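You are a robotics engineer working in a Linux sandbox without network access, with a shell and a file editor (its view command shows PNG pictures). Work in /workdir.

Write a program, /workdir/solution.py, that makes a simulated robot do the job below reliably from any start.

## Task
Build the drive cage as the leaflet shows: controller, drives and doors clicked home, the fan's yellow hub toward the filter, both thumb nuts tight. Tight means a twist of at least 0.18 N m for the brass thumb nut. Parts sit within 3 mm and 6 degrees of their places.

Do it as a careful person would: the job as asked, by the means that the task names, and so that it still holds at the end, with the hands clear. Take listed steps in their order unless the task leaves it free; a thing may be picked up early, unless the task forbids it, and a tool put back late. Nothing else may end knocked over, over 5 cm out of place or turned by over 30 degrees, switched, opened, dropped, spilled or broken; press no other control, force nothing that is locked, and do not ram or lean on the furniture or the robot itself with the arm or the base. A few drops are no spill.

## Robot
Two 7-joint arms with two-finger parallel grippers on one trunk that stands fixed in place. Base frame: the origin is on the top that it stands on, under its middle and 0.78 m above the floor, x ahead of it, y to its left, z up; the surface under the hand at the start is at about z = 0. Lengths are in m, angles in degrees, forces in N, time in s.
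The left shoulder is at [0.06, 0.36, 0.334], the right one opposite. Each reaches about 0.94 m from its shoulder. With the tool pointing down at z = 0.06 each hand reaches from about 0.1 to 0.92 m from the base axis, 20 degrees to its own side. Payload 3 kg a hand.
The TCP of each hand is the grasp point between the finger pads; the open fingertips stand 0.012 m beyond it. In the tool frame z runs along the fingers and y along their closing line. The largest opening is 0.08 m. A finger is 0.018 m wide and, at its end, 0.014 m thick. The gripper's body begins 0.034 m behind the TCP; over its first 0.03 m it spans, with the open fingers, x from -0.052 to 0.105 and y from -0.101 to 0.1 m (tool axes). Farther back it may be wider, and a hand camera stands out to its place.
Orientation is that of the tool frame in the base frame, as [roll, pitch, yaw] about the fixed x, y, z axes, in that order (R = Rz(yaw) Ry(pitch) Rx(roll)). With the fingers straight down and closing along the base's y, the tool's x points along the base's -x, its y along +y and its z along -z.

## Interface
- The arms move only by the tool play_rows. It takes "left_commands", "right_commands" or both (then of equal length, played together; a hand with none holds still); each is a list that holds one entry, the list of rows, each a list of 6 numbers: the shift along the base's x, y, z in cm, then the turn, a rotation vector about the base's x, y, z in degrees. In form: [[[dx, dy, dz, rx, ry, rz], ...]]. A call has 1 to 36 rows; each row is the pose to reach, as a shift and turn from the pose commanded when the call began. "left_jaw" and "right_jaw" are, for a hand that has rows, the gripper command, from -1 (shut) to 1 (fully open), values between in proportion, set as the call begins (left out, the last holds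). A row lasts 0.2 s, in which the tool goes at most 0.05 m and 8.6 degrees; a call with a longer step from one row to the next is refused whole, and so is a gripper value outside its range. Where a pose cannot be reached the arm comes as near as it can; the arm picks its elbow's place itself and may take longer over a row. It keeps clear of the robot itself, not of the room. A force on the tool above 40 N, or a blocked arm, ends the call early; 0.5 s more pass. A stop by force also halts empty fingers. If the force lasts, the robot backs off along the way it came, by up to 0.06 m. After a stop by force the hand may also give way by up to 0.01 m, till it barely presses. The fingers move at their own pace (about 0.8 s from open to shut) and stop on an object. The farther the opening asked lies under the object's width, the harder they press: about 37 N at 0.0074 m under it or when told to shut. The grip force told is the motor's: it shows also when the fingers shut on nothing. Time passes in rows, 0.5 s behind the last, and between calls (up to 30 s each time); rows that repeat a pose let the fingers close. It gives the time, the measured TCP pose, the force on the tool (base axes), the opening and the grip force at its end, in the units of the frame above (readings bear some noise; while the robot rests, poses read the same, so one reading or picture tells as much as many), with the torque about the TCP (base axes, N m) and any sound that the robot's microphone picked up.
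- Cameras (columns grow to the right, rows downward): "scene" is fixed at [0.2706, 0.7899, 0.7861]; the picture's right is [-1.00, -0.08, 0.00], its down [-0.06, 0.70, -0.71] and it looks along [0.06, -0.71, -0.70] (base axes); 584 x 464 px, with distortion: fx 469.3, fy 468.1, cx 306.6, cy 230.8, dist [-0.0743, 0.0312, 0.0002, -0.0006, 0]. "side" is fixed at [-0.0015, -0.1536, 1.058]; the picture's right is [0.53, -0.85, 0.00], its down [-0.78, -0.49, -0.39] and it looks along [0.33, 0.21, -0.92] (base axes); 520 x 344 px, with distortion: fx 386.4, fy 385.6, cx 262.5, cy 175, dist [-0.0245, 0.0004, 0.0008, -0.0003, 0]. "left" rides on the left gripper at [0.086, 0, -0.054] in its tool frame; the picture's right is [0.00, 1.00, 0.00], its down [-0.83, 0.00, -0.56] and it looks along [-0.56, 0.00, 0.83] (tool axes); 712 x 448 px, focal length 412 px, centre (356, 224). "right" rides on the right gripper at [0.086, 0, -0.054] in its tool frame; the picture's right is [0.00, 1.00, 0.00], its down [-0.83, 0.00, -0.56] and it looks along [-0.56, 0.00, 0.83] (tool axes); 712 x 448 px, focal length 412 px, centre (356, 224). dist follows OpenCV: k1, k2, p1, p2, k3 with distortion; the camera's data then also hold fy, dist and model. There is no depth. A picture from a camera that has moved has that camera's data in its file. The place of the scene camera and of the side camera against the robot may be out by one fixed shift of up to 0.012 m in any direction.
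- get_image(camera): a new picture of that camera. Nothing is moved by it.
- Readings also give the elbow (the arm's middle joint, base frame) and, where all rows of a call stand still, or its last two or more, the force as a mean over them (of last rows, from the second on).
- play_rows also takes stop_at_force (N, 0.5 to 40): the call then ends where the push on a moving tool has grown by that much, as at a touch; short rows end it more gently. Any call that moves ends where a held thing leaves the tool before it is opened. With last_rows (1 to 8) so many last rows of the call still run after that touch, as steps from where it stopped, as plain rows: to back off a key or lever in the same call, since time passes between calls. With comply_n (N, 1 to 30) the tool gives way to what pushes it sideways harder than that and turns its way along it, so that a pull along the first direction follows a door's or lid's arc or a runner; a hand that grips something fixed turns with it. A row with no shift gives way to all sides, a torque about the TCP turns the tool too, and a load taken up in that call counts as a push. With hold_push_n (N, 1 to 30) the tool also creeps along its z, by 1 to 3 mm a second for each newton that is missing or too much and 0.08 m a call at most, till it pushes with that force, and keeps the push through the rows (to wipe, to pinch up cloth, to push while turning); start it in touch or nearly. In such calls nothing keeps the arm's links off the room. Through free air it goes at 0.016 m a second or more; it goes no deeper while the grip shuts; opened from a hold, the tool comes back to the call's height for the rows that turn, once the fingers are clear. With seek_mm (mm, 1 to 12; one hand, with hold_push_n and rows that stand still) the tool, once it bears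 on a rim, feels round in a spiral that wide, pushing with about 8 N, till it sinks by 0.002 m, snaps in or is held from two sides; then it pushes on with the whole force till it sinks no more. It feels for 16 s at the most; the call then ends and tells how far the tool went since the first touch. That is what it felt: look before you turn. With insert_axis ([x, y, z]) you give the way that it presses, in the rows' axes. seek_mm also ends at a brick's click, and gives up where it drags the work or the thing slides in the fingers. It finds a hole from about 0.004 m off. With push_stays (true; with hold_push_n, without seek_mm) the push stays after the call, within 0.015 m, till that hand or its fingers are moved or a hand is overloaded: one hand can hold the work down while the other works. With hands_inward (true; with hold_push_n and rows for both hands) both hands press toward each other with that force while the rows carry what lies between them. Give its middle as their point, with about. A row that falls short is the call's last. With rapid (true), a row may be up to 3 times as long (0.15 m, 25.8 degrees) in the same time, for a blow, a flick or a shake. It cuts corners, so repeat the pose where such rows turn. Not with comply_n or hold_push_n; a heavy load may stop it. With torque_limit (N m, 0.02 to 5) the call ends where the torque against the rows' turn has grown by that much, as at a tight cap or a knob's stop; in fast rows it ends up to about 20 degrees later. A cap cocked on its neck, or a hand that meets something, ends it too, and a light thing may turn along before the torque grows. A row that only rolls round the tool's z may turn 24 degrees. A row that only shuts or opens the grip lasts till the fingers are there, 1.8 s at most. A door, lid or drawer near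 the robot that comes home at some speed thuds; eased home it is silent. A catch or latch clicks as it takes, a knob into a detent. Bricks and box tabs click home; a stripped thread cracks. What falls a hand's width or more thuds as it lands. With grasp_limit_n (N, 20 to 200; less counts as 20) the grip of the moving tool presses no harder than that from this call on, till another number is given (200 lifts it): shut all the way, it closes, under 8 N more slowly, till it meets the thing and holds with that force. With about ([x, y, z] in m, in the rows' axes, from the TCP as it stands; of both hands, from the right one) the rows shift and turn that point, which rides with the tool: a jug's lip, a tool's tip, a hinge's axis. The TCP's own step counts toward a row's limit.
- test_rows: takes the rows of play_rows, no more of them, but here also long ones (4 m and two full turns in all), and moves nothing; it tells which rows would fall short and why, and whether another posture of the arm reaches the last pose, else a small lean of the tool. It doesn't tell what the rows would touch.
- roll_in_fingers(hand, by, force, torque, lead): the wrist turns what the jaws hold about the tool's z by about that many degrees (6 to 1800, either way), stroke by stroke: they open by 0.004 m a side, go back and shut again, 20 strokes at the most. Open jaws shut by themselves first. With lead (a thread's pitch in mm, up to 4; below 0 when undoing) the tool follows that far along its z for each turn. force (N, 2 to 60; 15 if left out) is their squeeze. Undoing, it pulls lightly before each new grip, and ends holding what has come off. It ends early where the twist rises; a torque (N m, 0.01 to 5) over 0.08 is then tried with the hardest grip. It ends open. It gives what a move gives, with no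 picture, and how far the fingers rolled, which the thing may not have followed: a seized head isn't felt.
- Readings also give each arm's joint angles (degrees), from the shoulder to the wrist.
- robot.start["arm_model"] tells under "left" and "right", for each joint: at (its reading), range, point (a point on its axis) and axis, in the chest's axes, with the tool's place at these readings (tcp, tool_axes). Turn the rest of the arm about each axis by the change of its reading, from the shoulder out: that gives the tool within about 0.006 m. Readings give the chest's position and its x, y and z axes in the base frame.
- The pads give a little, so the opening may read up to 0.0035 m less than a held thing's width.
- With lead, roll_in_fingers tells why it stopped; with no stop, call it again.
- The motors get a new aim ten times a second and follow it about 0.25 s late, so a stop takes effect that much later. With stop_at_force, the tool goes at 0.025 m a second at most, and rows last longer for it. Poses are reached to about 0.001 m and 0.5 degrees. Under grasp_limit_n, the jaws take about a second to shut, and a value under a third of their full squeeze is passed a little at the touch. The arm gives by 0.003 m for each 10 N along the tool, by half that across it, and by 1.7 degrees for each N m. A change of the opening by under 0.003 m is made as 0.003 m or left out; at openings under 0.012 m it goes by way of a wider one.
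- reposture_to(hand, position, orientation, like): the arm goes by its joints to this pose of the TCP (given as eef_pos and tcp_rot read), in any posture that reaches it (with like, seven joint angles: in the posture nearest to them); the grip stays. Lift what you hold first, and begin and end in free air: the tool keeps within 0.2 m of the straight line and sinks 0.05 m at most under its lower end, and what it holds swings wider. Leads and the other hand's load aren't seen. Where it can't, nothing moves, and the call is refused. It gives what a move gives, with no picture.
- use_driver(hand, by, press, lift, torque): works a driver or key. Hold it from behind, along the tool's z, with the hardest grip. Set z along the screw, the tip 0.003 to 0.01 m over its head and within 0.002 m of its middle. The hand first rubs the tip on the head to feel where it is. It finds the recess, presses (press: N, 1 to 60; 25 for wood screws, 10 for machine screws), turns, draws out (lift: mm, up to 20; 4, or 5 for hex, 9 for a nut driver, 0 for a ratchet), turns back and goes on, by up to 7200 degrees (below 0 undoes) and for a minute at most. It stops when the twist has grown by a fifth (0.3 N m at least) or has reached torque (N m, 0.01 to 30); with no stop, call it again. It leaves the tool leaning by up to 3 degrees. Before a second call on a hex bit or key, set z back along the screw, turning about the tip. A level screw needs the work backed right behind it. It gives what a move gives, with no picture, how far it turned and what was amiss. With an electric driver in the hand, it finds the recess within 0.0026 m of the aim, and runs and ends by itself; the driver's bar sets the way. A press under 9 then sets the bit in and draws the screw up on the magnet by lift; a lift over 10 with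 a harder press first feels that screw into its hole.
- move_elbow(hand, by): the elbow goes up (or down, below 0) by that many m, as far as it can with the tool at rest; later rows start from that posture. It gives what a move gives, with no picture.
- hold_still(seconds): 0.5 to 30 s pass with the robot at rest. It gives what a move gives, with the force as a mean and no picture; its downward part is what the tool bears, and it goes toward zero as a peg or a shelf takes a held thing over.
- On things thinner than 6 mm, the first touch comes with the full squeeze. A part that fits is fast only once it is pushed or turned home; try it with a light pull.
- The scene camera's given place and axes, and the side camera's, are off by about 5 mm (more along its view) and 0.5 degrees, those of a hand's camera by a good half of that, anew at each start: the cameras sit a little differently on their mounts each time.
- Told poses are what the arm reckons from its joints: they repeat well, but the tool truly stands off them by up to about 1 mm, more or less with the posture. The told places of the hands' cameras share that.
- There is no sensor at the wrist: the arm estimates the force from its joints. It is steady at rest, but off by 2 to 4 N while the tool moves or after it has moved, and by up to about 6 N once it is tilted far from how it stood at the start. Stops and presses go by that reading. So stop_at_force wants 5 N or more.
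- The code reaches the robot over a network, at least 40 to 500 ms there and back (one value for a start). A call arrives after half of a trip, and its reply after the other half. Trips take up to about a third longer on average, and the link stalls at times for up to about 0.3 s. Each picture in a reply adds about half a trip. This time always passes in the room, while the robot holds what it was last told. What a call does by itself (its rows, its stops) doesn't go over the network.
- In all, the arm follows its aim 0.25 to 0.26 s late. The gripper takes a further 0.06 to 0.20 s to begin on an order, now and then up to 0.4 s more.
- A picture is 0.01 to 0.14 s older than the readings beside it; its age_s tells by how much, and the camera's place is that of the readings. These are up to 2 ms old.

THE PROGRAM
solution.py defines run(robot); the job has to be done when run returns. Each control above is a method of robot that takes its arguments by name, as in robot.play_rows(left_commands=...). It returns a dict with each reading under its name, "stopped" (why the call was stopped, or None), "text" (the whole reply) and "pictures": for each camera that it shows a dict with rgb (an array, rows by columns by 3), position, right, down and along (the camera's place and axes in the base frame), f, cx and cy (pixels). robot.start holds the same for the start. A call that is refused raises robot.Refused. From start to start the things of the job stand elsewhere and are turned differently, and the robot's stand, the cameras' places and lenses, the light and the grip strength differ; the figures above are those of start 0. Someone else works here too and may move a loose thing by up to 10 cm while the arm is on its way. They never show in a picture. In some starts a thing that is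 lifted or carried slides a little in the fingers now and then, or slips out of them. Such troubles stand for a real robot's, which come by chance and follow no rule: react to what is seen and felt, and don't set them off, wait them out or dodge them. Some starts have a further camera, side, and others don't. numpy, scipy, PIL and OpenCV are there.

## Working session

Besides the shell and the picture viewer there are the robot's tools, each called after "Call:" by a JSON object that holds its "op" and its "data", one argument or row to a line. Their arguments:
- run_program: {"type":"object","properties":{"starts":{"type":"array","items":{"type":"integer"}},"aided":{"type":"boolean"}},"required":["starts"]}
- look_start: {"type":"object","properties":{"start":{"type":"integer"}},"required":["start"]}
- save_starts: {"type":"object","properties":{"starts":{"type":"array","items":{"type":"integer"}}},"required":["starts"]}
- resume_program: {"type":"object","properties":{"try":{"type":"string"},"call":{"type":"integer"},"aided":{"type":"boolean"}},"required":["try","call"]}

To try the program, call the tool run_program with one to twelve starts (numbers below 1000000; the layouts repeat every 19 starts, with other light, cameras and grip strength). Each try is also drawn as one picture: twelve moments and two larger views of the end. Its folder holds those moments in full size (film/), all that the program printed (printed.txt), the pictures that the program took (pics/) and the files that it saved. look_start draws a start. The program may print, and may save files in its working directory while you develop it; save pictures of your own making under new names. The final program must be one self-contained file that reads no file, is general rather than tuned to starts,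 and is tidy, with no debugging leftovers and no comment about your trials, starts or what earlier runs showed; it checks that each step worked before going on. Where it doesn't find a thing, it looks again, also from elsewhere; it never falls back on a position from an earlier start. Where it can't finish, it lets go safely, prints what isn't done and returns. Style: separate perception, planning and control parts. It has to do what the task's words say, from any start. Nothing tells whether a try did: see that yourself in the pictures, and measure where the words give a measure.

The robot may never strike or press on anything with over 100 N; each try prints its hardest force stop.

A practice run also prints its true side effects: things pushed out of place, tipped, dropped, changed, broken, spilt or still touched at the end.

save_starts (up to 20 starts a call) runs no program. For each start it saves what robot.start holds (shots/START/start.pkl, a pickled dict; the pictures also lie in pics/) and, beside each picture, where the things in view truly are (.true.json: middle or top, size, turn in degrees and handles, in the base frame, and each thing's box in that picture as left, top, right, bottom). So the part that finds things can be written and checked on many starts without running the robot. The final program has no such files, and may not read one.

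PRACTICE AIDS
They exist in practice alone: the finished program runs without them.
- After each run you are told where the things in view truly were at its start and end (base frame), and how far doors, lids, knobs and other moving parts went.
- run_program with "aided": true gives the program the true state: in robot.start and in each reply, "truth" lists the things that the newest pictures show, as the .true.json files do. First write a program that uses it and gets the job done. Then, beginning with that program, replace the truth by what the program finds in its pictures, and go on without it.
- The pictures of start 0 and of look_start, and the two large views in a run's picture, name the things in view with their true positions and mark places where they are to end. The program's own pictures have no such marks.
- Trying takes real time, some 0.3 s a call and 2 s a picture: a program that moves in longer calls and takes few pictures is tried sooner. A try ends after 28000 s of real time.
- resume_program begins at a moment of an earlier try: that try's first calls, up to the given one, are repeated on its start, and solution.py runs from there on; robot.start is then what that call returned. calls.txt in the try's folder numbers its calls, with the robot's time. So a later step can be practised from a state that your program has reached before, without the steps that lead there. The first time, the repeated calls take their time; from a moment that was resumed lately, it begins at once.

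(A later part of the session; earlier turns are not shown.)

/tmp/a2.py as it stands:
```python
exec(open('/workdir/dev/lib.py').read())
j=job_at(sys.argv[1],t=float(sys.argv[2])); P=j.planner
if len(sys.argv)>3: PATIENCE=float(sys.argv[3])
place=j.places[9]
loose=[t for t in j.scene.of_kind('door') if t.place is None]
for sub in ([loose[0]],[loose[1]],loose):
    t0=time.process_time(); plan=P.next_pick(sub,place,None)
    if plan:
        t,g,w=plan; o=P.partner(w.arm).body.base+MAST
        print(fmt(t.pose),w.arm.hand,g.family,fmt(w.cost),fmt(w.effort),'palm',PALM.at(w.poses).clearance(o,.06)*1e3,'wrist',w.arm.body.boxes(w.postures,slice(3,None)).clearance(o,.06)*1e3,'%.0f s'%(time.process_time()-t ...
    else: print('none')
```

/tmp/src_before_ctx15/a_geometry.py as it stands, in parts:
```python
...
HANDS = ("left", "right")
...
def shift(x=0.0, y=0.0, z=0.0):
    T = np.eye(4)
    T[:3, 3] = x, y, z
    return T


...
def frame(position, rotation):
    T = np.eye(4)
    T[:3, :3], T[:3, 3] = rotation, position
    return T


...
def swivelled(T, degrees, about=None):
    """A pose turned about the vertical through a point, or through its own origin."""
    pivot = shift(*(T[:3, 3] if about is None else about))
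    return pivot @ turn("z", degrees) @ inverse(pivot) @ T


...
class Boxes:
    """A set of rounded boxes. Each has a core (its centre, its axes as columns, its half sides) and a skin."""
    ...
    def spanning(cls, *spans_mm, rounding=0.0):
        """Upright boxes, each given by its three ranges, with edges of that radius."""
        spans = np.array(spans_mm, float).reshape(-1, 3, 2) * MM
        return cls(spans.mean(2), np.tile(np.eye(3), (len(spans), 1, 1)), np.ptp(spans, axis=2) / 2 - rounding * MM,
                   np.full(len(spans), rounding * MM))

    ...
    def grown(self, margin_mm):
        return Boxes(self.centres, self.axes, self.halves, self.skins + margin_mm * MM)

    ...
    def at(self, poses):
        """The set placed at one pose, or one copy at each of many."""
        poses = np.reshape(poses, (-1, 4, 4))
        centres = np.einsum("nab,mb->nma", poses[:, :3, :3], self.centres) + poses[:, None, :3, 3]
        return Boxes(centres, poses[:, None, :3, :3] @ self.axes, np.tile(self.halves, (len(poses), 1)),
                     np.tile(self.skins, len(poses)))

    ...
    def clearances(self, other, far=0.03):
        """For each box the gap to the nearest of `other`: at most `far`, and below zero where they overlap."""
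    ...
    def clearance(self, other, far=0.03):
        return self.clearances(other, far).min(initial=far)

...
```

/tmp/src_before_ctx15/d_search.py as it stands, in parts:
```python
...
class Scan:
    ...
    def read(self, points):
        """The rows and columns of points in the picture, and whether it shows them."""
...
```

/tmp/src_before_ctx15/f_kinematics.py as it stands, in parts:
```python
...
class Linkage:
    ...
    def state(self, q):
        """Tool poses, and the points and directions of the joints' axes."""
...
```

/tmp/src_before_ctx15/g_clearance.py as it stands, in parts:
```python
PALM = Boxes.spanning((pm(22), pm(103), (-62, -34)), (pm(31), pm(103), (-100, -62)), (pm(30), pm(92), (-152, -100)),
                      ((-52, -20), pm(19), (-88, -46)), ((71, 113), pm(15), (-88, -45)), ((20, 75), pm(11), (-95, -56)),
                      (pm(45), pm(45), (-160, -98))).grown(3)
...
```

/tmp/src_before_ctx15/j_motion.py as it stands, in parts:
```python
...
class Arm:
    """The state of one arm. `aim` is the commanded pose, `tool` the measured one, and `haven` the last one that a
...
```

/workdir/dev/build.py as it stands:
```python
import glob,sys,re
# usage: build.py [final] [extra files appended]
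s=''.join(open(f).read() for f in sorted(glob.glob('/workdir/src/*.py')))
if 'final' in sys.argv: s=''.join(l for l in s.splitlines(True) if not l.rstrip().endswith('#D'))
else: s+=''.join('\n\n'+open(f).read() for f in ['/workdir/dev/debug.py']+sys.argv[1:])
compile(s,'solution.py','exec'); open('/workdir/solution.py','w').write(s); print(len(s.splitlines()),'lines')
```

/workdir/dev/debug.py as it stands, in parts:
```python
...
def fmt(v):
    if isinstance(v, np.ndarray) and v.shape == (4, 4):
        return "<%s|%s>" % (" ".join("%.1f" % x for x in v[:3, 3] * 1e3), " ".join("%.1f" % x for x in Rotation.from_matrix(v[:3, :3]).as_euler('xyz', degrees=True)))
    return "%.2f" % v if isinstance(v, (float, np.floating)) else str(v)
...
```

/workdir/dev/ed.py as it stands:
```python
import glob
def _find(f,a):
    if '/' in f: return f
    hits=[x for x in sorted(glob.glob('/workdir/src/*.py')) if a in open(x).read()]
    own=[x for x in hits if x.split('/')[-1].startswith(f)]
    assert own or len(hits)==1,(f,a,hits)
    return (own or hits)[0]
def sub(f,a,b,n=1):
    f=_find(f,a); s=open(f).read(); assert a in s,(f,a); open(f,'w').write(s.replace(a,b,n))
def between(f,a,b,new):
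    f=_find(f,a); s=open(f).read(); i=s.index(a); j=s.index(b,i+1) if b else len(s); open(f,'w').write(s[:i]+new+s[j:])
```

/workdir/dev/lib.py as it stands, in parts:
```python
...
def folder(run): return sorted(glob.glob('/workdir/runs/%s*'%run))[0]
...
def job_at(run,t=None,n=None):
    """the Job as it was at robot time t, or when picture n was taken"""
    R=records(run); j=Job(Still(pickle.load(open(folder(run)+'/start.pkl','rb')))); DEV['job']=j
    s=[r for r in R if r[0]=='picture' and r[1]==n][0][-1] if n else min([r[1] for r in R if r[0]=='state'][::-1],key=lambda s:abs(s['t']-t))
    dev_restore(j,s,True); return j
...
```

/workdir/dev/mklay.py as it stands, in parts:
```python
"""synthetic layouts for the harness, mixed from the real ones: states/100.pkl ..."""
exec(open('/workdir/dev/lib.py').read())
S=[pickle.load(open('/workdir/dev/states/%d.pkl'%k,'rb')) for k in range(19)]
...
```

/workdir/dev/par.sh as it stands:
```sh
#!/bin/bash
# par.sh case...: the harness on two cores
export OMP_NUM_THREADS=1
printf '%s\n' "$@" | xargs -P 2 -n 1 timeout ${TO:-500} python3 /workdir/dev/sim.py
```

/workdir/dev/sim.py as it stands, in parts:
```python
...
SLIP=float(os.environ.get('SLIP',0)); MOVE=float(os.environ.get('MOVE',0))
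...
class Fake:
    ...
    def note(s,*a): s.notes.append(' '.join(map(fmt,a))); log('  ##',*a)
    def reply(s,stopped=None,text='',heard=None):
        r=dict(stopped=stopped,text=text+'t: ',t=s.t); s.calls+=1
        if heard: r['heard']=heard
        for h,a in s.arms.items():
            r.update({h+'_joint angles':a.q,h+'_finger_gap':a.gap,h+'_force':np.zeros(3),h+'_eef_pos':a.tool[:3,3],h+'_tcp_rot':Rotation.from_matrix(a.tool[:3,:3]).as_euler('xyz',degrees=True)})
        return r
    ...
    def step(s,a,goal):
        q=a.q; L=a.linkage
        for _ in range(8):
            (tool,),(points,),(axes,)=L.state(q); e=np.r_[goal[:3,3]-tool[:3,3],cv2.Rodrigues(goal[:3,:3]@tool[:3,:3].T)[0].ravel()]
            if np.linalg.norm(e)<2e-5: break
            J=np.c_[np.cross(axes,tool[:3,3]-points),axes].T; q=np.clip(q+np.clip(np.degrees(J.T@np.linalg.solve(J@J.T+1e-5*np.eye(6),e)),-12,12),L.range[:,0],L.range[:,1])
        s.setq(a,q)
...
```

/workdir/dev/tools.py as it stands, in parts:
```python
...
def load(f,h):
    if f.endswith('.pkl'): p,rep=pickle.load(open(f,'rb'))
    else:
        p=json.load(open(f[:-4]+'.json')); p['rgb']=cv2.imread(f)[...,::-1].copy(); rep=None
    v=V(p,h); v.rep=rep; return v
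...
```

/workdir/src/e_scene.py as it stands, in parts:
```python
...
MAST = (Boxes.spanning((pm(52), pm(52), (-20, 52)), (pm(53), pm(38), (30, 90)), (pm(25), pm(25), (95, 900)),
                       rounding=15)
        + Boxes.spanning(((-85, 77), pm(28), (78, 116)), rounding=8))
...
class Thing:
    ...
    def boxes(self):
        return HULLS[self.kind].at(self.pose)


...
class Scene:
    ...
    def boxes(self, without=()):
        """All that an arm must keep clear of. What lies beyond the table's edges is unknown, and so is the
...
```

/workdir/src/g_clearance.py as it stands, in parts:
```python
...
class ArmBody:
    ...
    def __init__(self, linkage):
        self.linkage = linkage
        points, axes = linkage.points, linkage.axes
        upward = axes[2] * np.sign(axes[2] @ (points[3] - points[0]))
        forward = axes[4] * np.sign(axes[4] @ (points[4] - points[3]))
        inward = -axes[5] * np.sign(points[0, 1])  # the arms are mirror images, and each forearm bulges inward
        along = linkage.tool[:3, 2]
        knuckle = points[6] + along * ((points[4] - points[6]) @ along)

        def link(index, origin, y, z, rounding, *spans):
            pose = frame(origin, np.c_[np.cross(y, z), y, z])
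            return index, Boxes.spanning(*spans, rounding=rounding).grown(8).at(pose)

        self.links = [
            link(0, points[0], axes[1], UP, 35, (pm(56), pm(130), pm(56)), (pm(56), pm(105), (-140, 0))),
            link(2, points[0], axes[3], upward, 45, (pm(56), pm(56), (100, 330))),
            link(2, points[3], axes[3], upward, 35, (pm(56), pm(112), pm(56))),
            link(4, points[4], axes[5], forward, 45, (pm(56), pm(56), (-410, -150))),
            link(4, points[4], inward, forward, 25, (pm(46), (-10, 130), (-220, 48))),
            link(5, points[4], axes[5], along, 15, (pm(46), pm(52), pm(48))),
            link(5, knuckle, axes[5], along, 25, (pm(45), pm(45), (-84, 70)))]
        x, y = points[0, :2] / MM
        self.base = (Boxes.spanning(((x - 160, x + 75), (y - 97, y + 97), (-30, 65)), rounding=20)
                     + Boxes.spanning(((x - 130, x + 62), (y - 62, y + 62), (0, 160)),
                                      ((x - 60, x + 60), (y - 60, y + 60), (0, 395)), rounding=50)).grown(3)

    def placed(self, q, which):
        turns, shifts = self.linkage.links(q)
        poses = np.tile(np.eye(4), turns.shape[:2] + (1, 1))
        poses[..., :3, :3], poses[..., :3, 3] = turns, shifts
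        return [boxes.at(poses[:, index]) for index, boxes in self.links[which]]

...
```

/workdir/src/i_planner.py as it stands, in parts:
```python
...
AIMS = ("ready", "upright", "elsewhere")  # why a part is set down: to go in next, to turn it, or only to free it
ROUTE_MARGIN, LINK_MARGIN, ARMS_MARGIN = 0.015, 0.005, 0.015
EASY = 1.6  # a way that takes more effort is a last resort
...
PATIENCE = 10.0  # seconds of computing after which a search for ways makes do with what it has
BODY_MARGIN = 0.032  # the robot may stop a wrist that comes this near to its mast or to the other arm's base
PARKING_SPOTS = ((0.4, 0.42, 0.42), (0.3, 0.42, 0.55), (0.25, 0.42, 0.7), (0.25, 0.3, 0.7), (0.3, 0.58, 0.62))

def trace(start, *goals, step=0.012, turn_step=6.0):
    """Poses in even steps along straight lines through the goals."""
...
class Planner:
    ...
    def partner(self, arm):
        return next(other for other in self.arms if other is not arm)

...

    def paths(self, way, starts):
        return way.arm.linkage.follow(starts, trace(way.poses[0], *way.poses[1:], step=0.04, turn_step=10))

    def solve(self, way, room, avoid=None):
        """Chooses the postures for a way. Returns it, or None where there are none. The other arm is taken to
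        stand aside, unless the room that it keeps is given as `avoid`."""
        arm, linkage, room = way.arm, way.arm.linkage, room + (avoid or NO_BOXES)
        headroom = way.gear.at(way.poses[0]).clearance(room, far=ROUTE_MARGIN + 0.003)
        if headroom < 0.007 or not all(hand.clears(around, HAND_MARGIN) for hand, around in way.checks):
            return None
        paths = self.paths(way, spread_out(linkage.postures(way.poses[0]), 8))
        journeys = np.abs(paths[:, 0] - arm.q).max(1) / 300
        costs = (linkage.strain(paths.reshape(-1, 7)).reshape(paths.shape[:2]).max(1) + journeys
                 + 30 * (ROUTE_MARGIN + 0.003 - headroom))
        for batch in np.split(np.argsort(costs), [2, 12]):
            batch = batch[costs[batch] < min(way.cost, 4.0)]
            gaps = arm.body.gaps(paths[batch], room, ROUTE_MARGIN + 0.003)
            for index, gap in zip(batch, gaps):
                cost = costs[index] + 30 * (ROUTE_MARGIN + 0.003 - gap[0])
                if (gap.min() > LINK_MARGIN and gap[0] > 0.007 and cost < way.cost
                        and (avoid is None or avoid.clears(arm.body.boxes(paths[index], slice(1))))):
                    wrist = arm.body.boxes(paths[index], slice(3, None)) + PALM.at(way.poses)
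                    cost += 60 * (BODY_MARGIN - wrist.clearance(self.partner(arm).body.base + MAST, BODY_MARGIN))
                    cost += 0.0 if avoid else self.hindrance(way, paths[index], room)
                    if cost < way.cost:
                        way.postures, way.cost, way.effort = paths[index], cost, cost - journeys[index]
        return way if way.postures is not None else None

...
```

View /workdir/v/a.png

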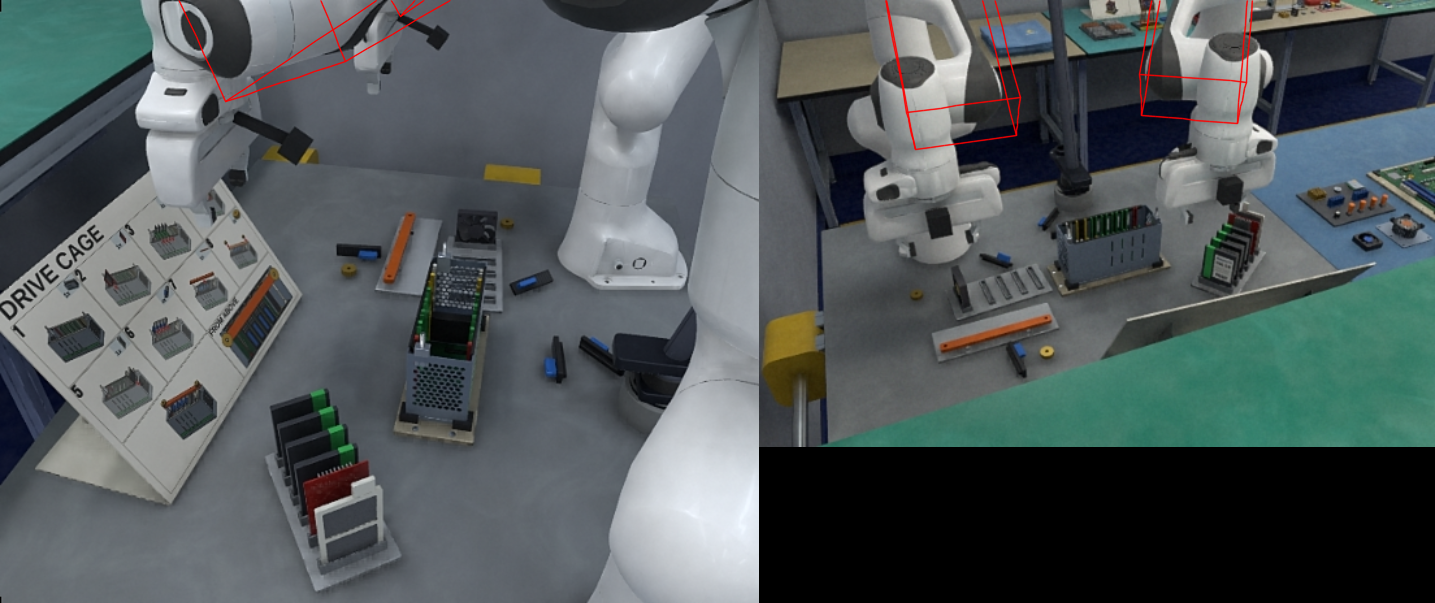

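```bash
cd /workdir; cat > /tmp/a7.py <<'EOF'
exec(open('/workdir/dev/lib.py').read())
out=pickle.load(open('/tmp/near.pkl','rb')); A={}
rows=[]
for o in out:
    if o[1]!='other' : continue
    if o[2] not in A: st=pickle.load(open(folder(o[2])+'/start.pkl','rb')); A[o[2]]=[Arm(h,st) for h in HANDS]
    a=A[o[2]][HANDS.index(o[3])]; b=A[o[2]][1-HANDS.index(o[3])].body.base
    parts=[Boxes(b.centres[i:i+1],b.axes[i:i+1],b.halves[i:i+1],b.skins[i:i+1]) for i in range(3)]
    P=PALM.at(o[7]); G=np.array([P.clearances(p,.08) for p in parts])*1e3
    W=np.array([a.body.boxes(o[8],slice(3,None)).clearances(p,.08) for p in parts])*1e3
    rows.append((o[6],G.min(1),G.argmin(1),W.min(1),W.argmin(1),o))
seen=set()
for stop,g,k,w,kw,o in rows:
    if stop and (o[2],round(o[4])) not in seen: seen.add((o[2],round(o[4]))); print('STOP',o[2],o[3],np.round(g),k,'wrist',np.round(w),kw,fmt(o[7]))
for i in (0,1,2):
    print('least passed for box',i); seen=set(); n=0
    for stop,g,k,w,kw,o in sorted(rows,key=lambda r:r[1][i]):
        key=tuple(np.round(o[7][:3,3]/.02))
        if stop or key in seen: continue
        seen.add(key); n+=1
        if n<=(3 if i==0 else 9): print('    ',o[2],o[3],np.round(g),k,'wrist',np.round(w),fmt(o[7]))
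EOF
OMP_NUM_THREADS=1 python3 /tmp/a7.py | cut -c1-200
```

```text
STOP 036_start13 left [65. 26. 26.] [0 0 0] wrist [80. 80. 24.] [0 0 1] <209.6 -258.9 88.6|179.8 -23.9 149.3>
STOP 037_start14 right [49. 24. 25.] [0 0 0] wrist [80. 80. 48.] [0 0 1] <243.7 317.3 87.3|-179.9 20.0 -80.4>
STOP 037_start14 right [68. 28. 23.] [0 0 1] wrist [80. 80. 32.] [0 0 1] <244.9 309.6 102.4|180.0 9.9 -81.0>
STOP 037_start18 left [68. 28. 27.] [4 4 4] wrist [80. 80. -0.] [0 0 1] <266.4 -347.5 89.6|180.0 -0.2 174.6>
STOP 037_start18 left [68. 28. 27.] [4 4 4] wrist [80. 80. -0.] [0 0 1] <266.4 -347.6 89.7|180.0 -0.2 174.6>
STOP 038_start34 right [79. 31. 23.] [0 0 1] wrist [80. 80. 24.] [0 0 1] <255.0 340.3 108.7|-179.9 -0.2 -115.2>
STOP 039_start40 left [38. 26. 28.] [3 1 1] wrist [80. 79. 42.] [0 3 3] <187.7 -246.3 56.3|180.0 0.0 -1.5>
STOP 039_start40 right [28. 21. 24.] [0 0 0] wrist [80. 80. 63.] [0 0 1] <224.9 322.2 62.9|-180.0 20.3 -68.3>
STOP 041_start42 right [13. 21. 23.] [0 1 1] wrist [80. 80. 71.] [0 0 3] <241.4 279.0 20.6|-180.0 0.0 -134.9>
STOP 043_start21 left [37. 26. 27.] [3 1 1] wrist [80. 79. 42.] [0 3 3] <187.0 -246.8 56.4|180.0 -0.1 -1.4>
STOP 044_start32 left [63. 24. 24.] [0 0 0] wrist [80. 80. 46.] [0 0 1] <208.5 -257.4 86.9|179.9 -24.0 148.9>
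STOP 044_start32 left [63. 24. 24.] [0 0 0] wrist [80. 80. 46.] [0 0 1] <208.5 -257.5 87.1|179.9 -24.0 148.9>
STOP 051_start70 left [63. 24. 25.] [0 0 0] wrist [80. 80. 37.] [0 0 1] <208.8 -258.5 86.8|-179.8 -23.9 148.9>
STOP 051_start70 left [47. 22. 24.] [0 0 0] wrist [80. 80. 56.] [0 0 1] <196.4 -250.8 75.9|179.8 -44.2 148.9>
STOP 054_start41 left [79. 34. 24.] [0 3 6] wrist [80. 80. 22.] [0 0 3] <174.2 -261.6 107.4|179.9 0.0 15.1>
STOP 054_start41 left [79. 34. 24.] [0 3 6] wrist [80. 80. 23.] [0 0 3] <174.2 -261.0 107.7|-180.0 0.0 15.1>
STOP 054_start60 left [80. 35. 24.] [0 3 6] wrist [80. 80. 23.] [0 0 3] <175.0 -261.6 108.4|-179.9 0.0 14.8>
STOP 054_start60 left [78. 34. 24.] [0 3 6] wrist [80. 80. 23.] [0 0 3] <174.3 -261.7 106.8|-179.9 0.0 14.9>
least passed for box 0
     044_start52 left [ 3. 36. 38.] [0 0 0] wrist [80. 80. 80.] <46.0 -156.1 20.0|-180.0 -45.9 -170.4>
     044_start52 left [ 6. 38. 40.] [0 0 0] wrist [80. 80. 80.] <56.6 -154.5 30.3|-179.9 -45.9 -170.4>
     048_start38 left [ 6. 49. 52.] [0 1 1] wrist [80. 80. 50.] <221.8 -288.3 15.6|-179.9 10.0 61.2>
least passed for box 1
     044_start32 left [43. 19. 22.] [0 0 0] wrist [80. 80. 80.] <193.6 -248.7 73.2|180.0 -43.9 148.8>
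     041_start42 right [20. 21. 23.] [0 1 1] wrist [80. 80. 71.] <241.4 280.0 37.3|179.9 0.0 -135.0>
     037_start14 right [17. 21. 24.] [0 0 0] wrist [80. 80. 37.] <241.7 327.0 59.2|-179.7 34.0 -81.6>
     039_start40 right [28. 21. 24.] [0 0 0] wrist [80. 80. 63.] <225.0 322.2 63.0|-180.0 20.3 -68.4>
     037_start14 right [37. 22. 23.] [0 0 0] wrist [80. 80. 39.] <241.5 327.0 84.1|-179.7 34.0 -81.6>
     051_start70 left [51. 24. 26.] [0 0 0] wrist [80. 80. 34.] <203.7 -254.7 73.4|-179.9 -34.0 149.2>
     044_start32 left [60. 25. 22.] [0 0 0] wrist [80. 80. 80.] <193.6 -248.6 98.2|180.0 -43.9 148.9>
     039_start40 left [14. 27. 30.] [0 0 0] wrist [80. 80. 45.] <187.0 -238.1 19.1|179.9 19.8 -13.2>
     039_start40 left [24. 28. 30.] [0 0 0] wrist [80. 80. 46.] <186.9 -237.8 43.9|180.0 19.9 -13.1>
least passed for box 2
     037_start14 left [80. 80. 17.] [0 0 1] wrist [80. 80. 67.] <219.8 -251.2 201.1|179.9 0.6 -45.8>
     044_start52 left [80. 80. 18.] [0 0 1] wrist [80. 80. 69.] <219.9 -249.6 201.7|-179.9 0.7 -45.5>
     039_start40 right [80. 80. 19.] [0 0 1] wrist [80. 80. 62.] <228.0 274.2 189.4|179.8 0.9 -83.4>
     051_start104 right [80. 80. 21.] [0 0 1] wrist [80. 80. 33.] <252.5 329.2 236.9|179.8 0.6 -71.4>
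     037_start18 left [80. 54. 22.] [0 4 4] wrist [80. 80.  9.] <252.9 -343.6 127.5|176.5 -9.6 174.8>
     044_start32 left [43. 19. 22.] [0 0 0] wrist [80. 80. 80.] <193.6 -248.7 73.2|180.0 -43.9 148.8>
     044_start32 left [60. 25. 22.] [0 0 0] wrist [80. 80. 80.] <193.6 -248.6 98.2|180.0 -43.9 148.9>
     044_start32 left [80. 80. 22.] [0 0 0] wrist [80. 80. 80.] <193.7 -248.6 255.3|180.0 -43.9 148.9>
     037_start18 left [80. 35. 22.] [0 4 4] wrist [80. 80.  9.] <253.6 -343.3 97.3|176.5 -9.6 174.8>
```

```bash
cd /workdir; cat > /tmp/e3.py <<'EOF'
exec(open('/workdir/dev/ed.py').read())
between('g_', '''        self.base = (Boxes.spanning''', '''    def placed''', '''        self.column = Boxes.spanning(((x - 130, x + 62), (y - 62, y + 62), (0, 160)),
                                     ((x - 60, x + 60), (y - 60, y + 60), (0, 395)), rounding=50).grown(3)
        self.base = self.column + Boxes.spanning(((x - 160, x + 75), (y - 97, y + 97), (-30, 65)), rounding=20).grown(3)

''')
sub('i_', '''                    wrist = arm.body.boxes(paths[index], slice(3, None)) + PALM.at(way.poses)
                    cost += 60 * (BODY_MARGIN - wrist.clearance(self.partner(arm).body.base + MAST, BODY_MARGIN))
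''', '''                    cost += self.crowding(way, paths[index])
''')
sub('i_', '''    def paths(self, way, starts):
''', '''    def crowding(self, way, postures):
        """What it costs that the wrist comes close to the robot's fixed parts, and the hand to the other arm's column,
        from which the robot holds it off."""
        other, wrist = self.partner(way.arm).body, way.arm.body.boxes(postures, slice(3, None))
        palms = PALM.at(trace(way.poses[0], *way.poses, step=0.02))
        return (60 * (WRIST_MARGIN - wrist.clearance(other.base + MAST, WRIST_MARGIN))
                + 150 * (COLUMN_MARGIN - palms.clearance(other.column, COLUMN_MARGIN)))

    def paths(self, way, starts):
''')
between('i_', 'BODY_MARGIN = 0.032', 'PARKING_SPOTS', '')
sub('i_', 'ROUTE_MARGIN, LINK_MARGIN, ARMS_MARGIN = 0.015, 0.005, 0.015', 'ROUTE_MARGIN, LINK_MARGIN, ARMS_MARGIN, WRIST_MARGIN, COLUMN_MARGIN = 0.015, 0.005, 0.015, 0.032, 0.029')
EOF
python3 /tmp/e3.py; grep -n "BODY_MARGIN" src/*.py dev/*.py | grep -v solution_final; sed -i "s/o=P.partner(w.arm).body.base+MAST/o=P.partner(w.arm).body.column/" /tmp/a2.py
OMP_NUM_THREADS=1 python3 /tmp/a2.py 054_start41 345 &
OMP_NUM_THREADS=1 python3 /tmp/a2.py 054_start41 345 3 | sed 's/^/slow /'; wait; cat dev/sim.py | head -150
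```

```text
slow <174.1 -249.1 13.8|-0.2 35.0 130.5> left ('rough', (0, 'level'), -20, 0) 1.20 0.97 palm 52.78147797508484 wrist 60.0 15 s
slow <65.0 -89.4 11.0|154.9 -89.9 -107.1> left ('rough', (180, 'level'), 46, 0) 1.42 1.16 palm 36.993200595038644 wrist 60.0 10 s
slow <174.1 -249.1 13.8|-0.2 35.0 130.5> left ('rough', (0, 'level'), 0, 0) 1.50 1.28 palm 38.99782517857468 wrist 36.88508260828284 16 s
<174.1 -249.1 13.8|-0.2 35.0 130.5> left ('rough', (0, 'level'), -20, 0) 1.20 0.97 palm 52.78147797508484 wrist 60.0 18 s
<65.0 -89.4 11.0|154.9 -89.9 -107.1> left ('rough', (180, 'level'), 46, 0) 1.42 1.16 palm 36.993200595038644 wrist 60.0 11 s
<174.1 -249.1 13.8|-0.2 35.0 130.5> left ('rough', (0, 'level'), -20, 0) 1.20 0.97 palm 52.78147797508484 wrist 60.0 29 s
"""offline kinematic harness: sim.py LAYOUT[:SEED] ... ; env SLIP, MOVE, FROM, V"""
exec(open('/workdir/dev/lib.py').read())
import types
SLIP=float(os.environ.get('SLIP',0)); MOVE=float(os.environ.get('MOVE',0))
class Body:
    def __init__(s,kind,pose): s.kind,s.pose,s.place,s.rise,s.shape,s.tight=kind,pose.copy(),None,0,SHAPES[kind],False
    def boxes(s): return HULLS[s.kind].at(s.pose)
class Fake:
    class Refused(Exception): pass
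    def __init__(s,start,state,seed):
        s.start=start; s.t=state['t']; s.rng=np.random.default_rng(seed); s.arms={h:Arm(h,start) for h in HANDS}; s.notes=[]
        for a,d in zip(s.arms.values(),state['arms']): a.q,a.gap=np.array(d['q']),d['gap']; a.aim=a.tool=d['tool']; s.step(a,a.tool) if setattr(a,'load',None) is None else 0; a.fall=None
        s.bodies=[Body(k,p) for k,p,*_ in state['things']]; s.cage=s.bodies[0]; s.extent=state['extent']; s.calls=0; s.drops=0; s.picks=0
        cy=s.cage.pose[1,3]; s.table=((-.05,.80),(cy-.605,cy+.48))
    def note(s,*a): s.notes.append(' '.join(map(fmt,a))); log('  ##',*a)
    def reply(s,stopped=None,text='',heard=None):
        r=dict(stopped=stopped,text=text+'t: ',t=s.t); s.calls+=1
        if heard: r['heard']=heard
        for h,a in s.arms.items():
            r.update({h+'_joint angles':a.q,h+'_finger_gap':a.gap,h+'_force':np.zeros(3),h+'_eef_pos':a.tool[:3,3],h+'_tcp_rot':Rotation.from_matrix(a.tool[:3,:3]).as_euler('xyz',degrees=True)})
        return r
    def setq(s,a,q):
        a.q=q; a.tool=a.linkage.state(q)[0][0]
        if a.load: a.load.pose=a.tool@inverse(a.hold)
    def check(s,a,what):
        o=[x for x in s.arms.values() if x is not a][0]
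        hand=(PALM.grown(-3)+finger_boxes(a.gap)).at(a.tool); links=a.body.boxes(a.q,slice(1,None)).grown(-8); load=a.load.boxes() if a.load else NO_BOXES
        things=[(b.kind,b.boxes()) for b in s.bodies if b is not a.load]+[('mast',MAST),('bases',a.body.base+o.body.base),('other',o.body.boxes(o.q).grown(-8)+(PALM+finger_boxes(o.gap)).at(o.tool)),
            ('table',Boxes.spanning((pm(2000),pm(2000),(-200,-1)))),('wall',Boxes.spanning((pm(2000),(s.table[1][0]/MM-600,s.table[1][0]/MM-150),pm(2000))))]
        allb=sum((b for _,b in things),NO_BOXES)
        for name,mine in (('hand',hand),('links',links),('load',load)):
            if mine.clearance(allb)<-1.2*MM:
                for k,b in things:
                    c=mine.clearance(b)
                    if c<-1.2*MM and not(name=='load' and (k=='cage' and a.load.pose[2,3]>.06 and tilt_of(a.load.pose)<5 or k.endswith('rest') and tilt_of(a.load.pose)<5)) and (name,k) not in s.seen and not(name=='hand' and a.gap<.001 and k in PRESS_POINTS and what=='rows'):
                        s.seen.add((name,k)); s.note('COLLISION',what,a.hand,name,k,c/MM,a.tool)
    def land(s,b,spread,tumble):
        R=b.pose[:3,:3]; st=[x for x in STANCES[b.kind] if x.steady]
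        if tumble: st=[x for x in st if x.tilt>0 or b.kind in('bar','nut')]; stance=st[s.rng.integers(len(st))]; yaw=s.rng.uniform(0,360)
        else: stance=max(STANCES[b.kind],key=lambda x:(b.pose@inverse(x.pose))[2,2]); yaw=heading(b.pose@inverse(stance.pose))
        if b.kind=='nut' and not tumble and 73<tilt_of(b.pose)<111:
            b.pose=shift(*b.pose[:2,3],.0128)@turn('z',np.degrees(np.arctan2(b.pose[1,2],b.pose[0,2])))@turn('y',90); return
        room=sum((o.boxes() for o in s.bodies if o is not b),MAST+s.arms['left'].body.base+s.arms['right'].body.base)
        for k in range(400):
            xy=b.pose[:2,3]+s.rng.normal(size=2)*(spread+k*.0005); p=stance.placed(*xy,0,yaw)
            if HULLS[b.kind].at(p).clearance(room)>0 and all(lo+.03<v<hi-.03 for v,(lo,hi) in zip(xy,s.table)): break
        b.pose=p
    def let_go(s,a,fell=False):
        b,a.load,a.fall=a.load,None,None
        for pl in s.job.places:
            for sym in pl.symmetries:
                d=inverse(s.cage.pose@pl.pose@sym)@b.pose
                if pl.kind==b.kind and np.linalg.norm(d[:2,3])<.003 and gap_between(d,np.eye(4))[1]<5 and d[2,3]<pl.entry+.01*fell:
                    b.place=pl; b.rise=.0062 if b.kind=='nut' else .0011*pl.clicks; b.pose=shift(z=b.rise)@s.cage.pose@pl.pose@sym; return
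        low=carry(b.pose,b.shape.corners)[:,2].min()
        if low>.03 and not fell: s.note('LETGO HIGH',b.kind,b.pose)
        s.land(b,.02 if low>.03 else 0,low>.03)
        if fell: s.drops+=1; log('  ## fell',b.kind,b.pose)
    def jaw(s,a,v):
        want=(v+1)*.04
        if a.load and want>a.gap+MM: s.let_go(a)
        if a.load: return
        for b in s.bodies:
            if b.kind=='nut' and b.place and want<.02 and np.linalg.norm(b.pose[:3,3]-a.tool[:3,3])<.015 and abs(a.gap-NUT_OPENING)<.001: a.gap=.0245; return
            if b.kind in TRUE_NAMES and want<a.gap and np.linalg.norm(b.pose[:3,3]-a.tool[:3,3])<.13:
                if want==0 and _near_is(b,a): b.pose=swivelled(b.pose,W.skew,a.tool[:3,3])
                l=carry(inverse(a.tool)@b.pose,skin_of(b.kind)); l=l[(np.abs(l[:,0])<.009)&(l[:,2]>-.0065)&(l[:,2]<.0122)&(np.abs(l[:,1])<a.gap/2+.002)]
                if len(l)>3 and np.ptp(l[:,1])>want:
                    b.pose=shift(*(a.tool[:3,1]*-(l[:,1].max()+l[:,1].min())/2))@b.pose
                    a.gap=np.ptp(l[:,1])-.0008; a.load=b; b.place=None; a.hold=inverse(b.pose)@a.tool; s.picks+=1
                    a.fall=s.rng.integers(2,7) if s.rng.random()<SLIP else None; a.slide=s.rng.random()<SLIP; return
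        a.gap=want
    def meddle(s,a):
        if a.load and a.load.pose[2,3]>.16 and a.slide:
            a.slide=False; a.hold=a.hold@turn('y',s.rng.uniform(-6,6))@shift(s.rng.uniform(-.002,.002),0,-s.rng.uniform(0,.004)); s.setq(a,a.q); log('  ## slid')
        if a.load and a.fall is not None:
            a.fall-=1
            if a.fall<=0 and a.load.pose[2,3]>.05: s.let_go(a,True); a.gap=0.; return True
        if s.rng.random()<MOVE:
            c=[b for b in s.bodies if b.kind in('door','nut') and b.place is None and all(b is not x.load and np.linalg.norm(x.tool[:3,3]-b.pose[:3,3])>.15 for x in s.arms.values())]
            if c: b=c[s.rng.integers(len(c))]; s.land(b,.05,False); log('  ## moved',b.kind,b.pose)
    def step(s,a,goal):
        q=a.q; L=a.linkage
        for _ in range(8):
            (tool,),(points,),(axes,)=L.state(q); e=np.r_[goal[:3,3]-tool[:3,3],cv2.Rodrigues(goal[:3,:3]@tool[:3,:3].T)[0].ravel()]
            if np.linalg.norm(e)<2e-5: break
            J=np.c_[np.cross(axes,tool[:3,3]-points),axes].T; q=np.clip(q+np.clip(np.degrees(J.T@np.linalg.solve(J@J.T+1e-5*np.eye(6),e)),-12,12),L.range[:,0],L.range[:,1])
        s.setq(a,q)
    def play_rows(s,stop_at_force=None,**k):
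        h=[h for h in HANDS if h+'_commands' in k][0]; a=s.arms[h]; rows=k[h+'_commands'][0]; A=a.aim; s.seen=set(); s.t+=.5+.2*len(rows)
        if 'torque_limit' in k:
            b=min([b for b in s.bodies if b.kind=='nut'],key=lambda b:np.linalg.norm(b.pose[:3,3]-a.tool[:3,3])); return s.reply('the torque grew' if b.tight else None)
        if h+'_jaw' in k: s.jaw(a,k[h+'_jaw'])
        for r in rows:
            P=frame(A[:3,3]+np.array(r[:3])/100,cv2.Rodrigues(np.radians(r[3:]))[0]@A[:3,:3]); s.step(a,P); a.aim=P
            stop="the force on the tool changed by as much as was asked; the commanded pose now lies on the row's line"
            if stop_at_force and a.gap<.001 and not a.load:
                for b in s.bodies:
                    if b.place and b.kind!='nut':
                        top=carry(b.pose,np.array(PRESS_POINTS[b.kind])*MM)
                        if np.linalg.norm(top[:2]-a.tool[:2,3])<.004 and a.tool[2,3]-FINGERTIP<top[2]:
                            snap=b.rise>0 and stop_at_force>15
                            if snap: b.pose=shift(z=-b.rise)@b.pose; b.rise=0
                            return s.reply(stop,heard='snap' if snap else None)
            if stop_at_force and a.load and carry(a.load.pose,a.load.shape.corners)[:,2].min()<-MM and r[2]<0: return s.reply(stop)
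            s.check(a,'rows')
        if gap_between(a.aim,a.tool)[0]>.003: s.note('SHORT',h,a.aim,a.q); return s.reply(text='out of reach')
        if s.meddle(a): a.aim=a.tool; return s.reply('the held thing left the tool')
        return s.reply()
    def reposture_to(s,hand,position,orientation,like):
        a=s.arms[hand]; o=[x for x in s.arms.values() if x is not a][0]; q0=a.q; q1=np.array(like); s.seen=set()
        path=q0+np.linspace(0,1,2+int(np.abs(q1-q0).max()/4))[:,None]*(q1-q0)
        if (a.body.boxes(path,slice(1,None))+PALM.at(a.linkage.state(path)[0])).clearance(o.body.boxes(o.q)+PALM.at(o.tool))<0: s.note('refused',hand); raise s.Refused()
        for q in path: s.setq(a,q); s.check(a,'swing')
        a.aim=frame(position,Rotation.from_euler('xyz',orientation,degrees=True).as_matrix()); s.step(a,a.aim); s.t+=.75+np.abs(q1-q0).max()/38
        s.meddle(a); return s.reply()
    def roll_in_fingers(s,hand,by,**k):
        a=s.arms[hand]; s.t+=by/15
        if a.load: s.let_go(a)
        b=min([b for b in s.bodies if b.kind=='nut'],key=lambda b:np.linalg.norm(b.pose[:3,3]-a.tool[:3,3]))
        d=min(b.rise,min(by,940)/360*MM); b.rise-=d; b.pose=shift(z=-d)@b.pose; s.step(a,shift(z=-d)@a.aim); a.aim=a.tool; a.gap=.032; b.tight=b.rise<1e-6
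        return s.reply(text='the twist at the wrist rose to the torque asked for' if b.tight else '')
    def hold_still(s,seconds): return s.reply()
    def visible(s,b,p):
        a=s.arms[p.hand]; cam=p.tool@a.mount; c=carry(b.pose,b.shape.centre); l=carry(inverse(cam),c)
        if l[2]<.02 or abs(l[0]/l[2])>.8 or abs(l[1]/l[2])>.5: return False
        for aim in [c]+list(carry(b.pose,b.shape.corners[::3]))[:6]:
            d=np.linalg.norm(aim-cam[:3,3]); pts=cam[:3,3]+np.linspace(.1,1-.012/d,40)[:,None]*(aim-cam[:3,3])
            room=sum((o.boxes() for o in s.bodies if o is not b and not o.kind.endswith('rest')),p.around)
            if Boxes.dots(pts).clearance(room)>0: return True
        return False
W=None
def _near_is(b,a): return W.target is not None and np.allclose(W.target.pose,b.pose,atol=1e-4)
_again=Planner.grasp_again
def _grasp_again(self,arm,thing,*a):
    W.target=Thing(thing.kind,thing.pose.copy()); g=_again(self,arm,thing,*a); W.skew=g.skew if g else 0; return g
Planner.grasp_again=_grasp_again
def _snap(self,arm):
    o=self.planner.partner(arm); W.t+=.3; W.pics+=1
    return types.SimpleNamespace(hand=arm.hand,tool=arm.tool,gap=arm.gap,around=MAST+arm.body.base+o.body.base+o.boxes(),balance=lambda g:None)
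Motion.snap=_snap
def _near(thing,within): 
    c=[b for b in W.bodies if b.kind==thing.kind and np.linalg.norm(b.pose[:3,3]-thing.pose[:3,3])<within]
    return min(c,key=lambda b:np.linalg.norm(b.pose[:3,3]-thing.pose[:3,3])) if c else None
def _track(self,thing,pictures):
    b=_near(thing,.014)
    if not b or not any(W.visible(b,p) for p in pictures) or b.kind!='nut' and gap_between(b.pose,thing.pose)[1]>20: return False
    thing.pose=b.pose.copy(); return True
def _discover(self,scans,kind,count,region=None):
    out=[]
```

```bash
cd /workdir; python3 - <<'EOF'
exec(open('/workdir/dev/ed.py').read())
sub('/workdir/dev/sim.py', """SLIP=float(os.environ.get('SLIP',0));""", """PATIENCE=float(os.environ.get('PAT',PATIENCE)); SLIP=float(os.environ.get('SLIP',0));""")
sub('/workdir/dev/sim.py', """            P=frame(A[:3,3]+np.array(r[:3])/100,cv2.Rodrigues(np.radians(r[3:]))[0]@A[:3,:3]); s.step(a,P); a.aim=P
""", """            P=frame(A[:3,3]+np.array(r[:3])/100,cv2.Rodrigues(np.radians(r[3:]))[0]@A[:3,:3])
            col=[x for x in s.arms.values() if x is not a][0].body.column; c=PALM.at(P).clearance(col,.03)
            if P[2,3]<.15 and c<.024 and c<PALM.at(a.tool).clearance(col,.03)-1e-4 and np.linalg.norm((P-a.tool)[:3,3])>.002: s.note('COLUMN',h,P); a.aim=a.tool; return s.reply(text='out of reach')
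            s.step(a,P); a.aim=P
""")
EOF
sed -n 150,230p dev/sim.py | grep -n "argv\|states" | cut -c1-260; ls dev/states | tr '\n' ' '; python3 dev/build.py; (TO=500 dev/par.sh $(seq 0 18) > /tmp/par_a.txt 2>&1 &) ; sleep 560; grep -v "hand nut" /tmp/par_a.txt | cut -c1-170
```

```text
21:    start,state=pickle.load(open('/workdir/dev/states/%d.pkl'%k,'rb')); W=Fake(start,state,seed*100+k); W.pics=0; W.target=None; j=W.job=Job(W); dev_restore(j,state,True); j.done=0
40:if __name__=='__main__' and sys.argv[0].endswith('sim.py'):
41:    for a in sys.argv[1:]: simulate(*map(int,a.split(':')))
0.pkl 1.pkl 10.pkl 100.pkl 101.pkl 102.pkl 103.pkl 104.pkl 105.pkl 106.pkl 107.pkl 108.pkl 109.pkl 11.pkl 110.pkl 111.pkl 112.pkl 113.pkl 114.pkl 115.pkl 116.pkl 117.pkl 118.pkl 119.pkl 12.pkl 120.pkl 121.pkl 122.pkl 123.pkl 124.pkl 125.pkl 126.pkl 127.pkl 128.pkl 129.pkl 13.pkl 130.pkl 131.pkl 132.pkl 133.pkl 134.pkl 135.pkl 136.pkl 137.pkl 138.pkl 139.pkl 14.pkl 140.pkl 141.pkl 142.pkl 143.pkl 144.pkl 145.pkl 146.pkl 147.pkl 148.pkl 149.pkl 15.pkl 150.pkl 151.pkl 152.pkl 153.pkl 154.pkl 155.pkl 156.pkl 157.pkl 158.pkl 159.pkl 16.pkl 160.pkl 161.pkl 162.pkl 163.pkl 164.pkl 165.pkl 166.pkl 167.pkl 168.pkl 169.pkl 17.pkl 170.pkl 171.pkl 172.pkl 173.pkl 174.pkl 175.pkl 176.pkl 177.pkl 178.pkl 179.pkl 18.pkl 180.pkl 181.pkl 182.pkl 183.pkl 184.pkl 185.pkl 186.pkl 187.pkl 188.pkl 189.pkl 190.pkl 191.pkl 192.pkl 193.pkl 194.pkl 195.pkl 196.pkl 197.pkl 198.pkl 199.pkl 2.pkl 3.pkl 4.pkl 5.pkl 6.pkl 7.pkl 8.pkl 9.pkl 3187 lines
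0:0 OK | cpu 45 robot 1038 calls 423 pics 152 picks 20 drops 0 {}
1:0 OK | cpu 51 robot 1068 calls 438 pics 154 picks 21 drops 0 {}
3:0 OK | cpu 92 robot 1061 calls 439 pics 153 picks 21 drops 0 {}
2:0 OK | cpu 110 robot 1104 calls 462 pics 158 picks 23 drops 0 {}
5:0 OK | cpu 53 robot 1052 calls 433 pics 155 picks 21 drops 0 {}
4:0 OK | cpu 77 robot 1110 calls 462 pics 155 picks 22 drops 0 {}
6:0 OK | cpu 42 robot 1026 calls 410 pics 150 picks 19 drops 0 {}
7:0 OK | cpu 79 robot 1068 calls 436 pics 154 picks 21 drops 0 {}
8:0 OK | cpu 50 robot 1068 calls 446 pics 156 picks 22 drops 0 {}
      COLLISION rows right load bar rest -1.93 <463.5 -256.2 22.5|-180.0 -0.0 -11.8>
10:0 OK | cpu 28 robot 1008 calls 407 pics 150 picks 19 drops 0 {}
9:0 OK | cpu 51 robot 1089 calls 448 pics 154 picks 21 drops 0 {}
12:0 OK | cpu 55 robot 1046 calls 413 pics 150 picks 19 drops 0 {}
      COLLISION rows right load fan rest -4.34 <310.4 -57.5 36.1|-180.0 -0.0 -41.2>
11:0 OK | cpu 81 robot 1018 calls 409 pics 147 picks 19 drops 0 {}
13:0 OK | cpu 47 robot 1029 calls 413 pics 149 picks 19 drops 0 {}
      COLLISION rows left load cage -3.21 <444.6 74.7 27.9|180.0 10.0 -33.6>
      COLLISION rows left load cage -3.22 <444.6 74.7 32.9|-180.0 10.0 -33.6>
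14:0 OK | cpu 51 robot 1033 calls 424 pics 150 picks 20 drops 0 {}
15:0 OK | cpu 63 robot 1046 calls 421 pics 152 picks 20 drops 0 {}
16:0 OK | cpu 66 robot 1019 calls 421 pics 151 picks 20 drops 0 {}
```

```bash
cd /workdir; sed -n 168,191p dev/sim.py | cut -c1-330; sleep 45; tail -4 /tmp/par_a.txt | cut -c1-170
```

```text
def simulate(k,seed=0,prepare=None):
    global W
    start,state=pickle.load(open('/workdir/dev/states/%d.pkl'%k,'rb')); W=Fake(start,state,seed*100+k); W.pics=0; W.target=None; j=W.job=Job(W); dev_restore(j,state,True); j.done=0
    for a in j.arms: a.read(W.reply()); a.aim=a.tool
    DEV.update(job=j,t=W.t,t0=time.time(),log=open('/tmp/sim_%d_%d.log'%(k,seed),'w'))
    for pl in j.places[:int(os.environ.get('FROM',0))]:
        t=[t for t in j.scene.things if t.kind==pl.kind and t.place is None][0]; b=_near(t,.001); t.pose=j.scene.cage.pose@pl.pose; b.pose=t.pose.copy(); t.place=b.place=pl; j.done+=1
    if prepare: prepare(j)
    t0=time.process_time(); out='OK'; troubles=[]
    global print
    print=lambda *a,**k:(troubles.append(' '.join(map(str,a))) if 'file' not in k else __builtins__.print(*a,**k))
    try: j.build()
    except Trouble as t: out='FAILED at %d: %s'%(j.done,t)
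    except Exception: out=traceback.format_exc()[-700:]
    else: j.finish()
    del print
    if out=='OK' and not all(b.place and b.rise<1e-6 for b in W.bodies if b.kind in TRUE_NAMES): out='WRONG'
    import collections
    print('%d:%d'%(k,seed),out,'| cpu %.0f robot %.0f calls %d pics %d picks %d drops %d'%(time.process_time()-t0,W.t,W.calls,W.pics,W.picks,W.drops),dict(collections.Counter(troubles)),flush=True)
    for n in W.notes[:int(os.environ.get('V',4))]: print('     ',n[:170])
    return j
if __name__=='__main__' and sys.argv[0].endswith('sim.py'):
    for a in sys.argv[1:]: simulate(*map(int,a.split(':')))
17:0 OK | cpu 65 robot 1071 calls 442 pics 154 picks 21 drops 0 {}
      COLLISION rows right load fan rest -4.38 <268.1 -208.9 36.0|180.0 20.0 8.5>
      COLLISION rows right hand nut -3.41 <362.3 129.9 160.5|180.0 -0.0 -135.0>
      COLLISION rows left hand nut -5.34 <362.0 -70.1 160.5|-180.0 -0.0 180.0>
```

```bash
cd /workdir; python3 - <<'EOF'
exec(open('/workdir/dev/ed.py').read())
sub('/workdir/dev/sim.py', """; W=Fake(start,state,seed*100+k); W.pics=0;""", """
    if seed:
        r=np.random.default_rng(seed*977+k); state['things']=[(t[0],shift(*r.normal(size=2)*.0006)@swivelled(t[1],r.normal()*(1.2 if t[0] in('door','nut') else .2)),*t[2:]) if t[0] in('door','nut','cage','fan') else t for t in state['things']]
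    W=Fake(start,state,seed*100+k); W.pics=0;""")
EOF
sleep 20; tail -3 /tmp/par_a.txt | grep -v "hand nut"| cut -c1-170; (FROM=5 PAT=4 TO=500 dev/par.sh $(for s in 1 2; do for k in $(seq 0 18); do echo $k:$s; done; done) > /tmp/par_b.txt 2>&1 &) ; sleep 550; grep -v "hand nut" /tmp/par_b.txt | cut -c1-170
```

```text
      COLLISION rows right load fan rest -4.38 <268.1 -208.9 36.0|180.0 20.0 8.5>
1:1 OK | cpu 41 robot 826 calls 311 pics 103 picks 16 drops 0 {}
0:1 OK | cpu 42 robot 823 calls 295 pics 101 picks 15 drops 0 {}
2:1 OK | cpu 70 robot 872 calls 335 pics 107 picks 18 drops 0 {}
3:1 OK | cpu 79 robot 833 calls 312 pics 102 picks 16 drops 0 {}
5:1 OK | cpu 41 robot 835 calls 309 pics 104 picks 16 drops 0 {}
4:1 OK | cpu 70 robot 876 calls 334 pics 104 picks 17 drops 0 {}
6:1 OK | cpu 29 robot 793 calls 283 pics 99 picks 14 drops 0 {}
8:1 OK | cpu 28 robot 809 calls 303 pics 103 picks 16 drops 0 {}
      COLLISION rows right load bar rest -2.86 <464.5 -255.8 22.5|-180.0 -0.0 -10.8>
7:1 OK | cpu 60 robot 851 calls 312 pics 103 picks 16 drops 0 {}
10:1 OK | cpu 28 robot 778 calls 280 pics 99 picks 14 drops 0 {}
9:1 OK | cpu 48 robot 858 calls 323 pics 103 picks 16 drops 0 {}
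12:1 OK | cpu 33 robot 803 calls 285 pics 99 picks 14 drops 0 {}
      COLLISION rows right load fan rest -4.33 <310.3 -58.4 36.1|-180.0 -0.0 -40.7>
11:1 OK | cpu 74 robot 780 calls 281 pics 96 picks 14 drops 0 {}
13:1 OK | cpu 48 robot 795 calls 285 pics 98 picks 14 drops 0 {}
      COLLISION rows left load cage -4.18 <444.8 75.2 27.9|180.0 10.0 -33.4>
      COLLISION rows left load cage -4.18 <444.8 75.2 32.9|-180.0 10.0 -33.4>
15:1 OK | cpu 33 robot 815 calls 295 pics 101 picks 15 drops 0 {}
14:1 OK | cpu 47 robot 814 calls 299 pics 99 picks 15 drops 0 {}
16:1 OK | cpu 40 robot 795 calls 296 pics 100 picks 15 drops 0 {}
17:1 OK | cpu 50 robot 838 calls 316 pics 103 picks 16 drops 0 {}
      COLLISION rows right load fan rest -4.39 <267.9 -210.1 36.0|-180.0 20.0 8.6>
18:1 OK | cpu 48 robot 832 calls 312 pics 103 picks 16 drops 0 {}
0:2 OK | cpu 39 robot 815 calls 293 pics 101 picks 15 drops 0 {}
1:2 OK | cpu 42 robot 826 calls 311 pics 103 picks 16 drops 0 {}
```

```bash
sleep 420; grep -v "hand nut" /tmp/par_b.txt | cut -c1-170 | tail -n +27; pgrep -f sim.py | wc -l
```

```text
2:2 OK | cpu 71 robot 871 calls 337 pics 107 picks 18 drops 0 {}
3:2 OK | cpu 82 robot 837 calls 312 pics 102 picks 16 drops 0 {}
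4:2 OK | cpu 84 robot 910 calls 346 pics 107 picks 18 drops 0 {}
5:2 OK | cpu 48 robot 834 calls 309 pics 104 picks 16 drops 0 {}
6:2 OK | cpu 30 robot 802 calls 285 pics 99 picks 14 drops 0 {}
8:2 OK | cpu 31 robot 843 calls 318 pics 105 picks 17 drops 0 {}
      COLLISION rows right load bar rest -1.52 <462.9 -256.1 22.5|-180.0 -0.0 -10.1>
7:2 OK | cpu 62 robot 846 calls 311 pics 103 picks 16 drops 0 {}
10:2 OK | cpu 27 robot 778 calls 280 pics 99 picks 14 drops 0 {}
9:2 OK | cpu 47 robot 858 calls 322 pics 103 picks 16 drops 0 {}
12:2 OK | cpu 31 robot 803 calls 283 pics 99 picks 14 drops 0 {}
      COLLISION rows right load fan rest -4.03 <311.4 -57.5 36.1|180.0 0.0 138.7>
11:2 OK | cpu 70 robot 781 calls 281 pics 96 picks 14 drops 0 {}
13:2 OK | cpu 45 robot 798 calls 287 pics 98 picks 14 drops 0 {}
      COLLISION rows left load cage -4.09 <445.0 74.0 27.9|-180.0 10.0 -33.8>
      COLLISION rows left load cage -4.10 <445.0 74.0 32.9|-180.0 10.0 -33.8>
14:2 OK | cpu 44 robot 809 calls 298 pics 99 picks 15 drops 0 {}
15:2 OK | cpu 32 robot 817 calls 295 pics 101 picks 15 drops 0 {}
16:2 OK | cpu 39 robot 792 calls 296 pics 100 picks 15 drops 0 {}
17:2 OK | cpu 50 robot 828 calls 310 pics 103 picks 16 drops 0 {}
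      COLLISION rows right load fan rest -4.38 <268.9 -208.9 36.0|-180.0 20.0 8.7>
18:2 OK | cpu 48 robot 832 calls 312 pics 103 picks 16 drops 0 {}
0
```

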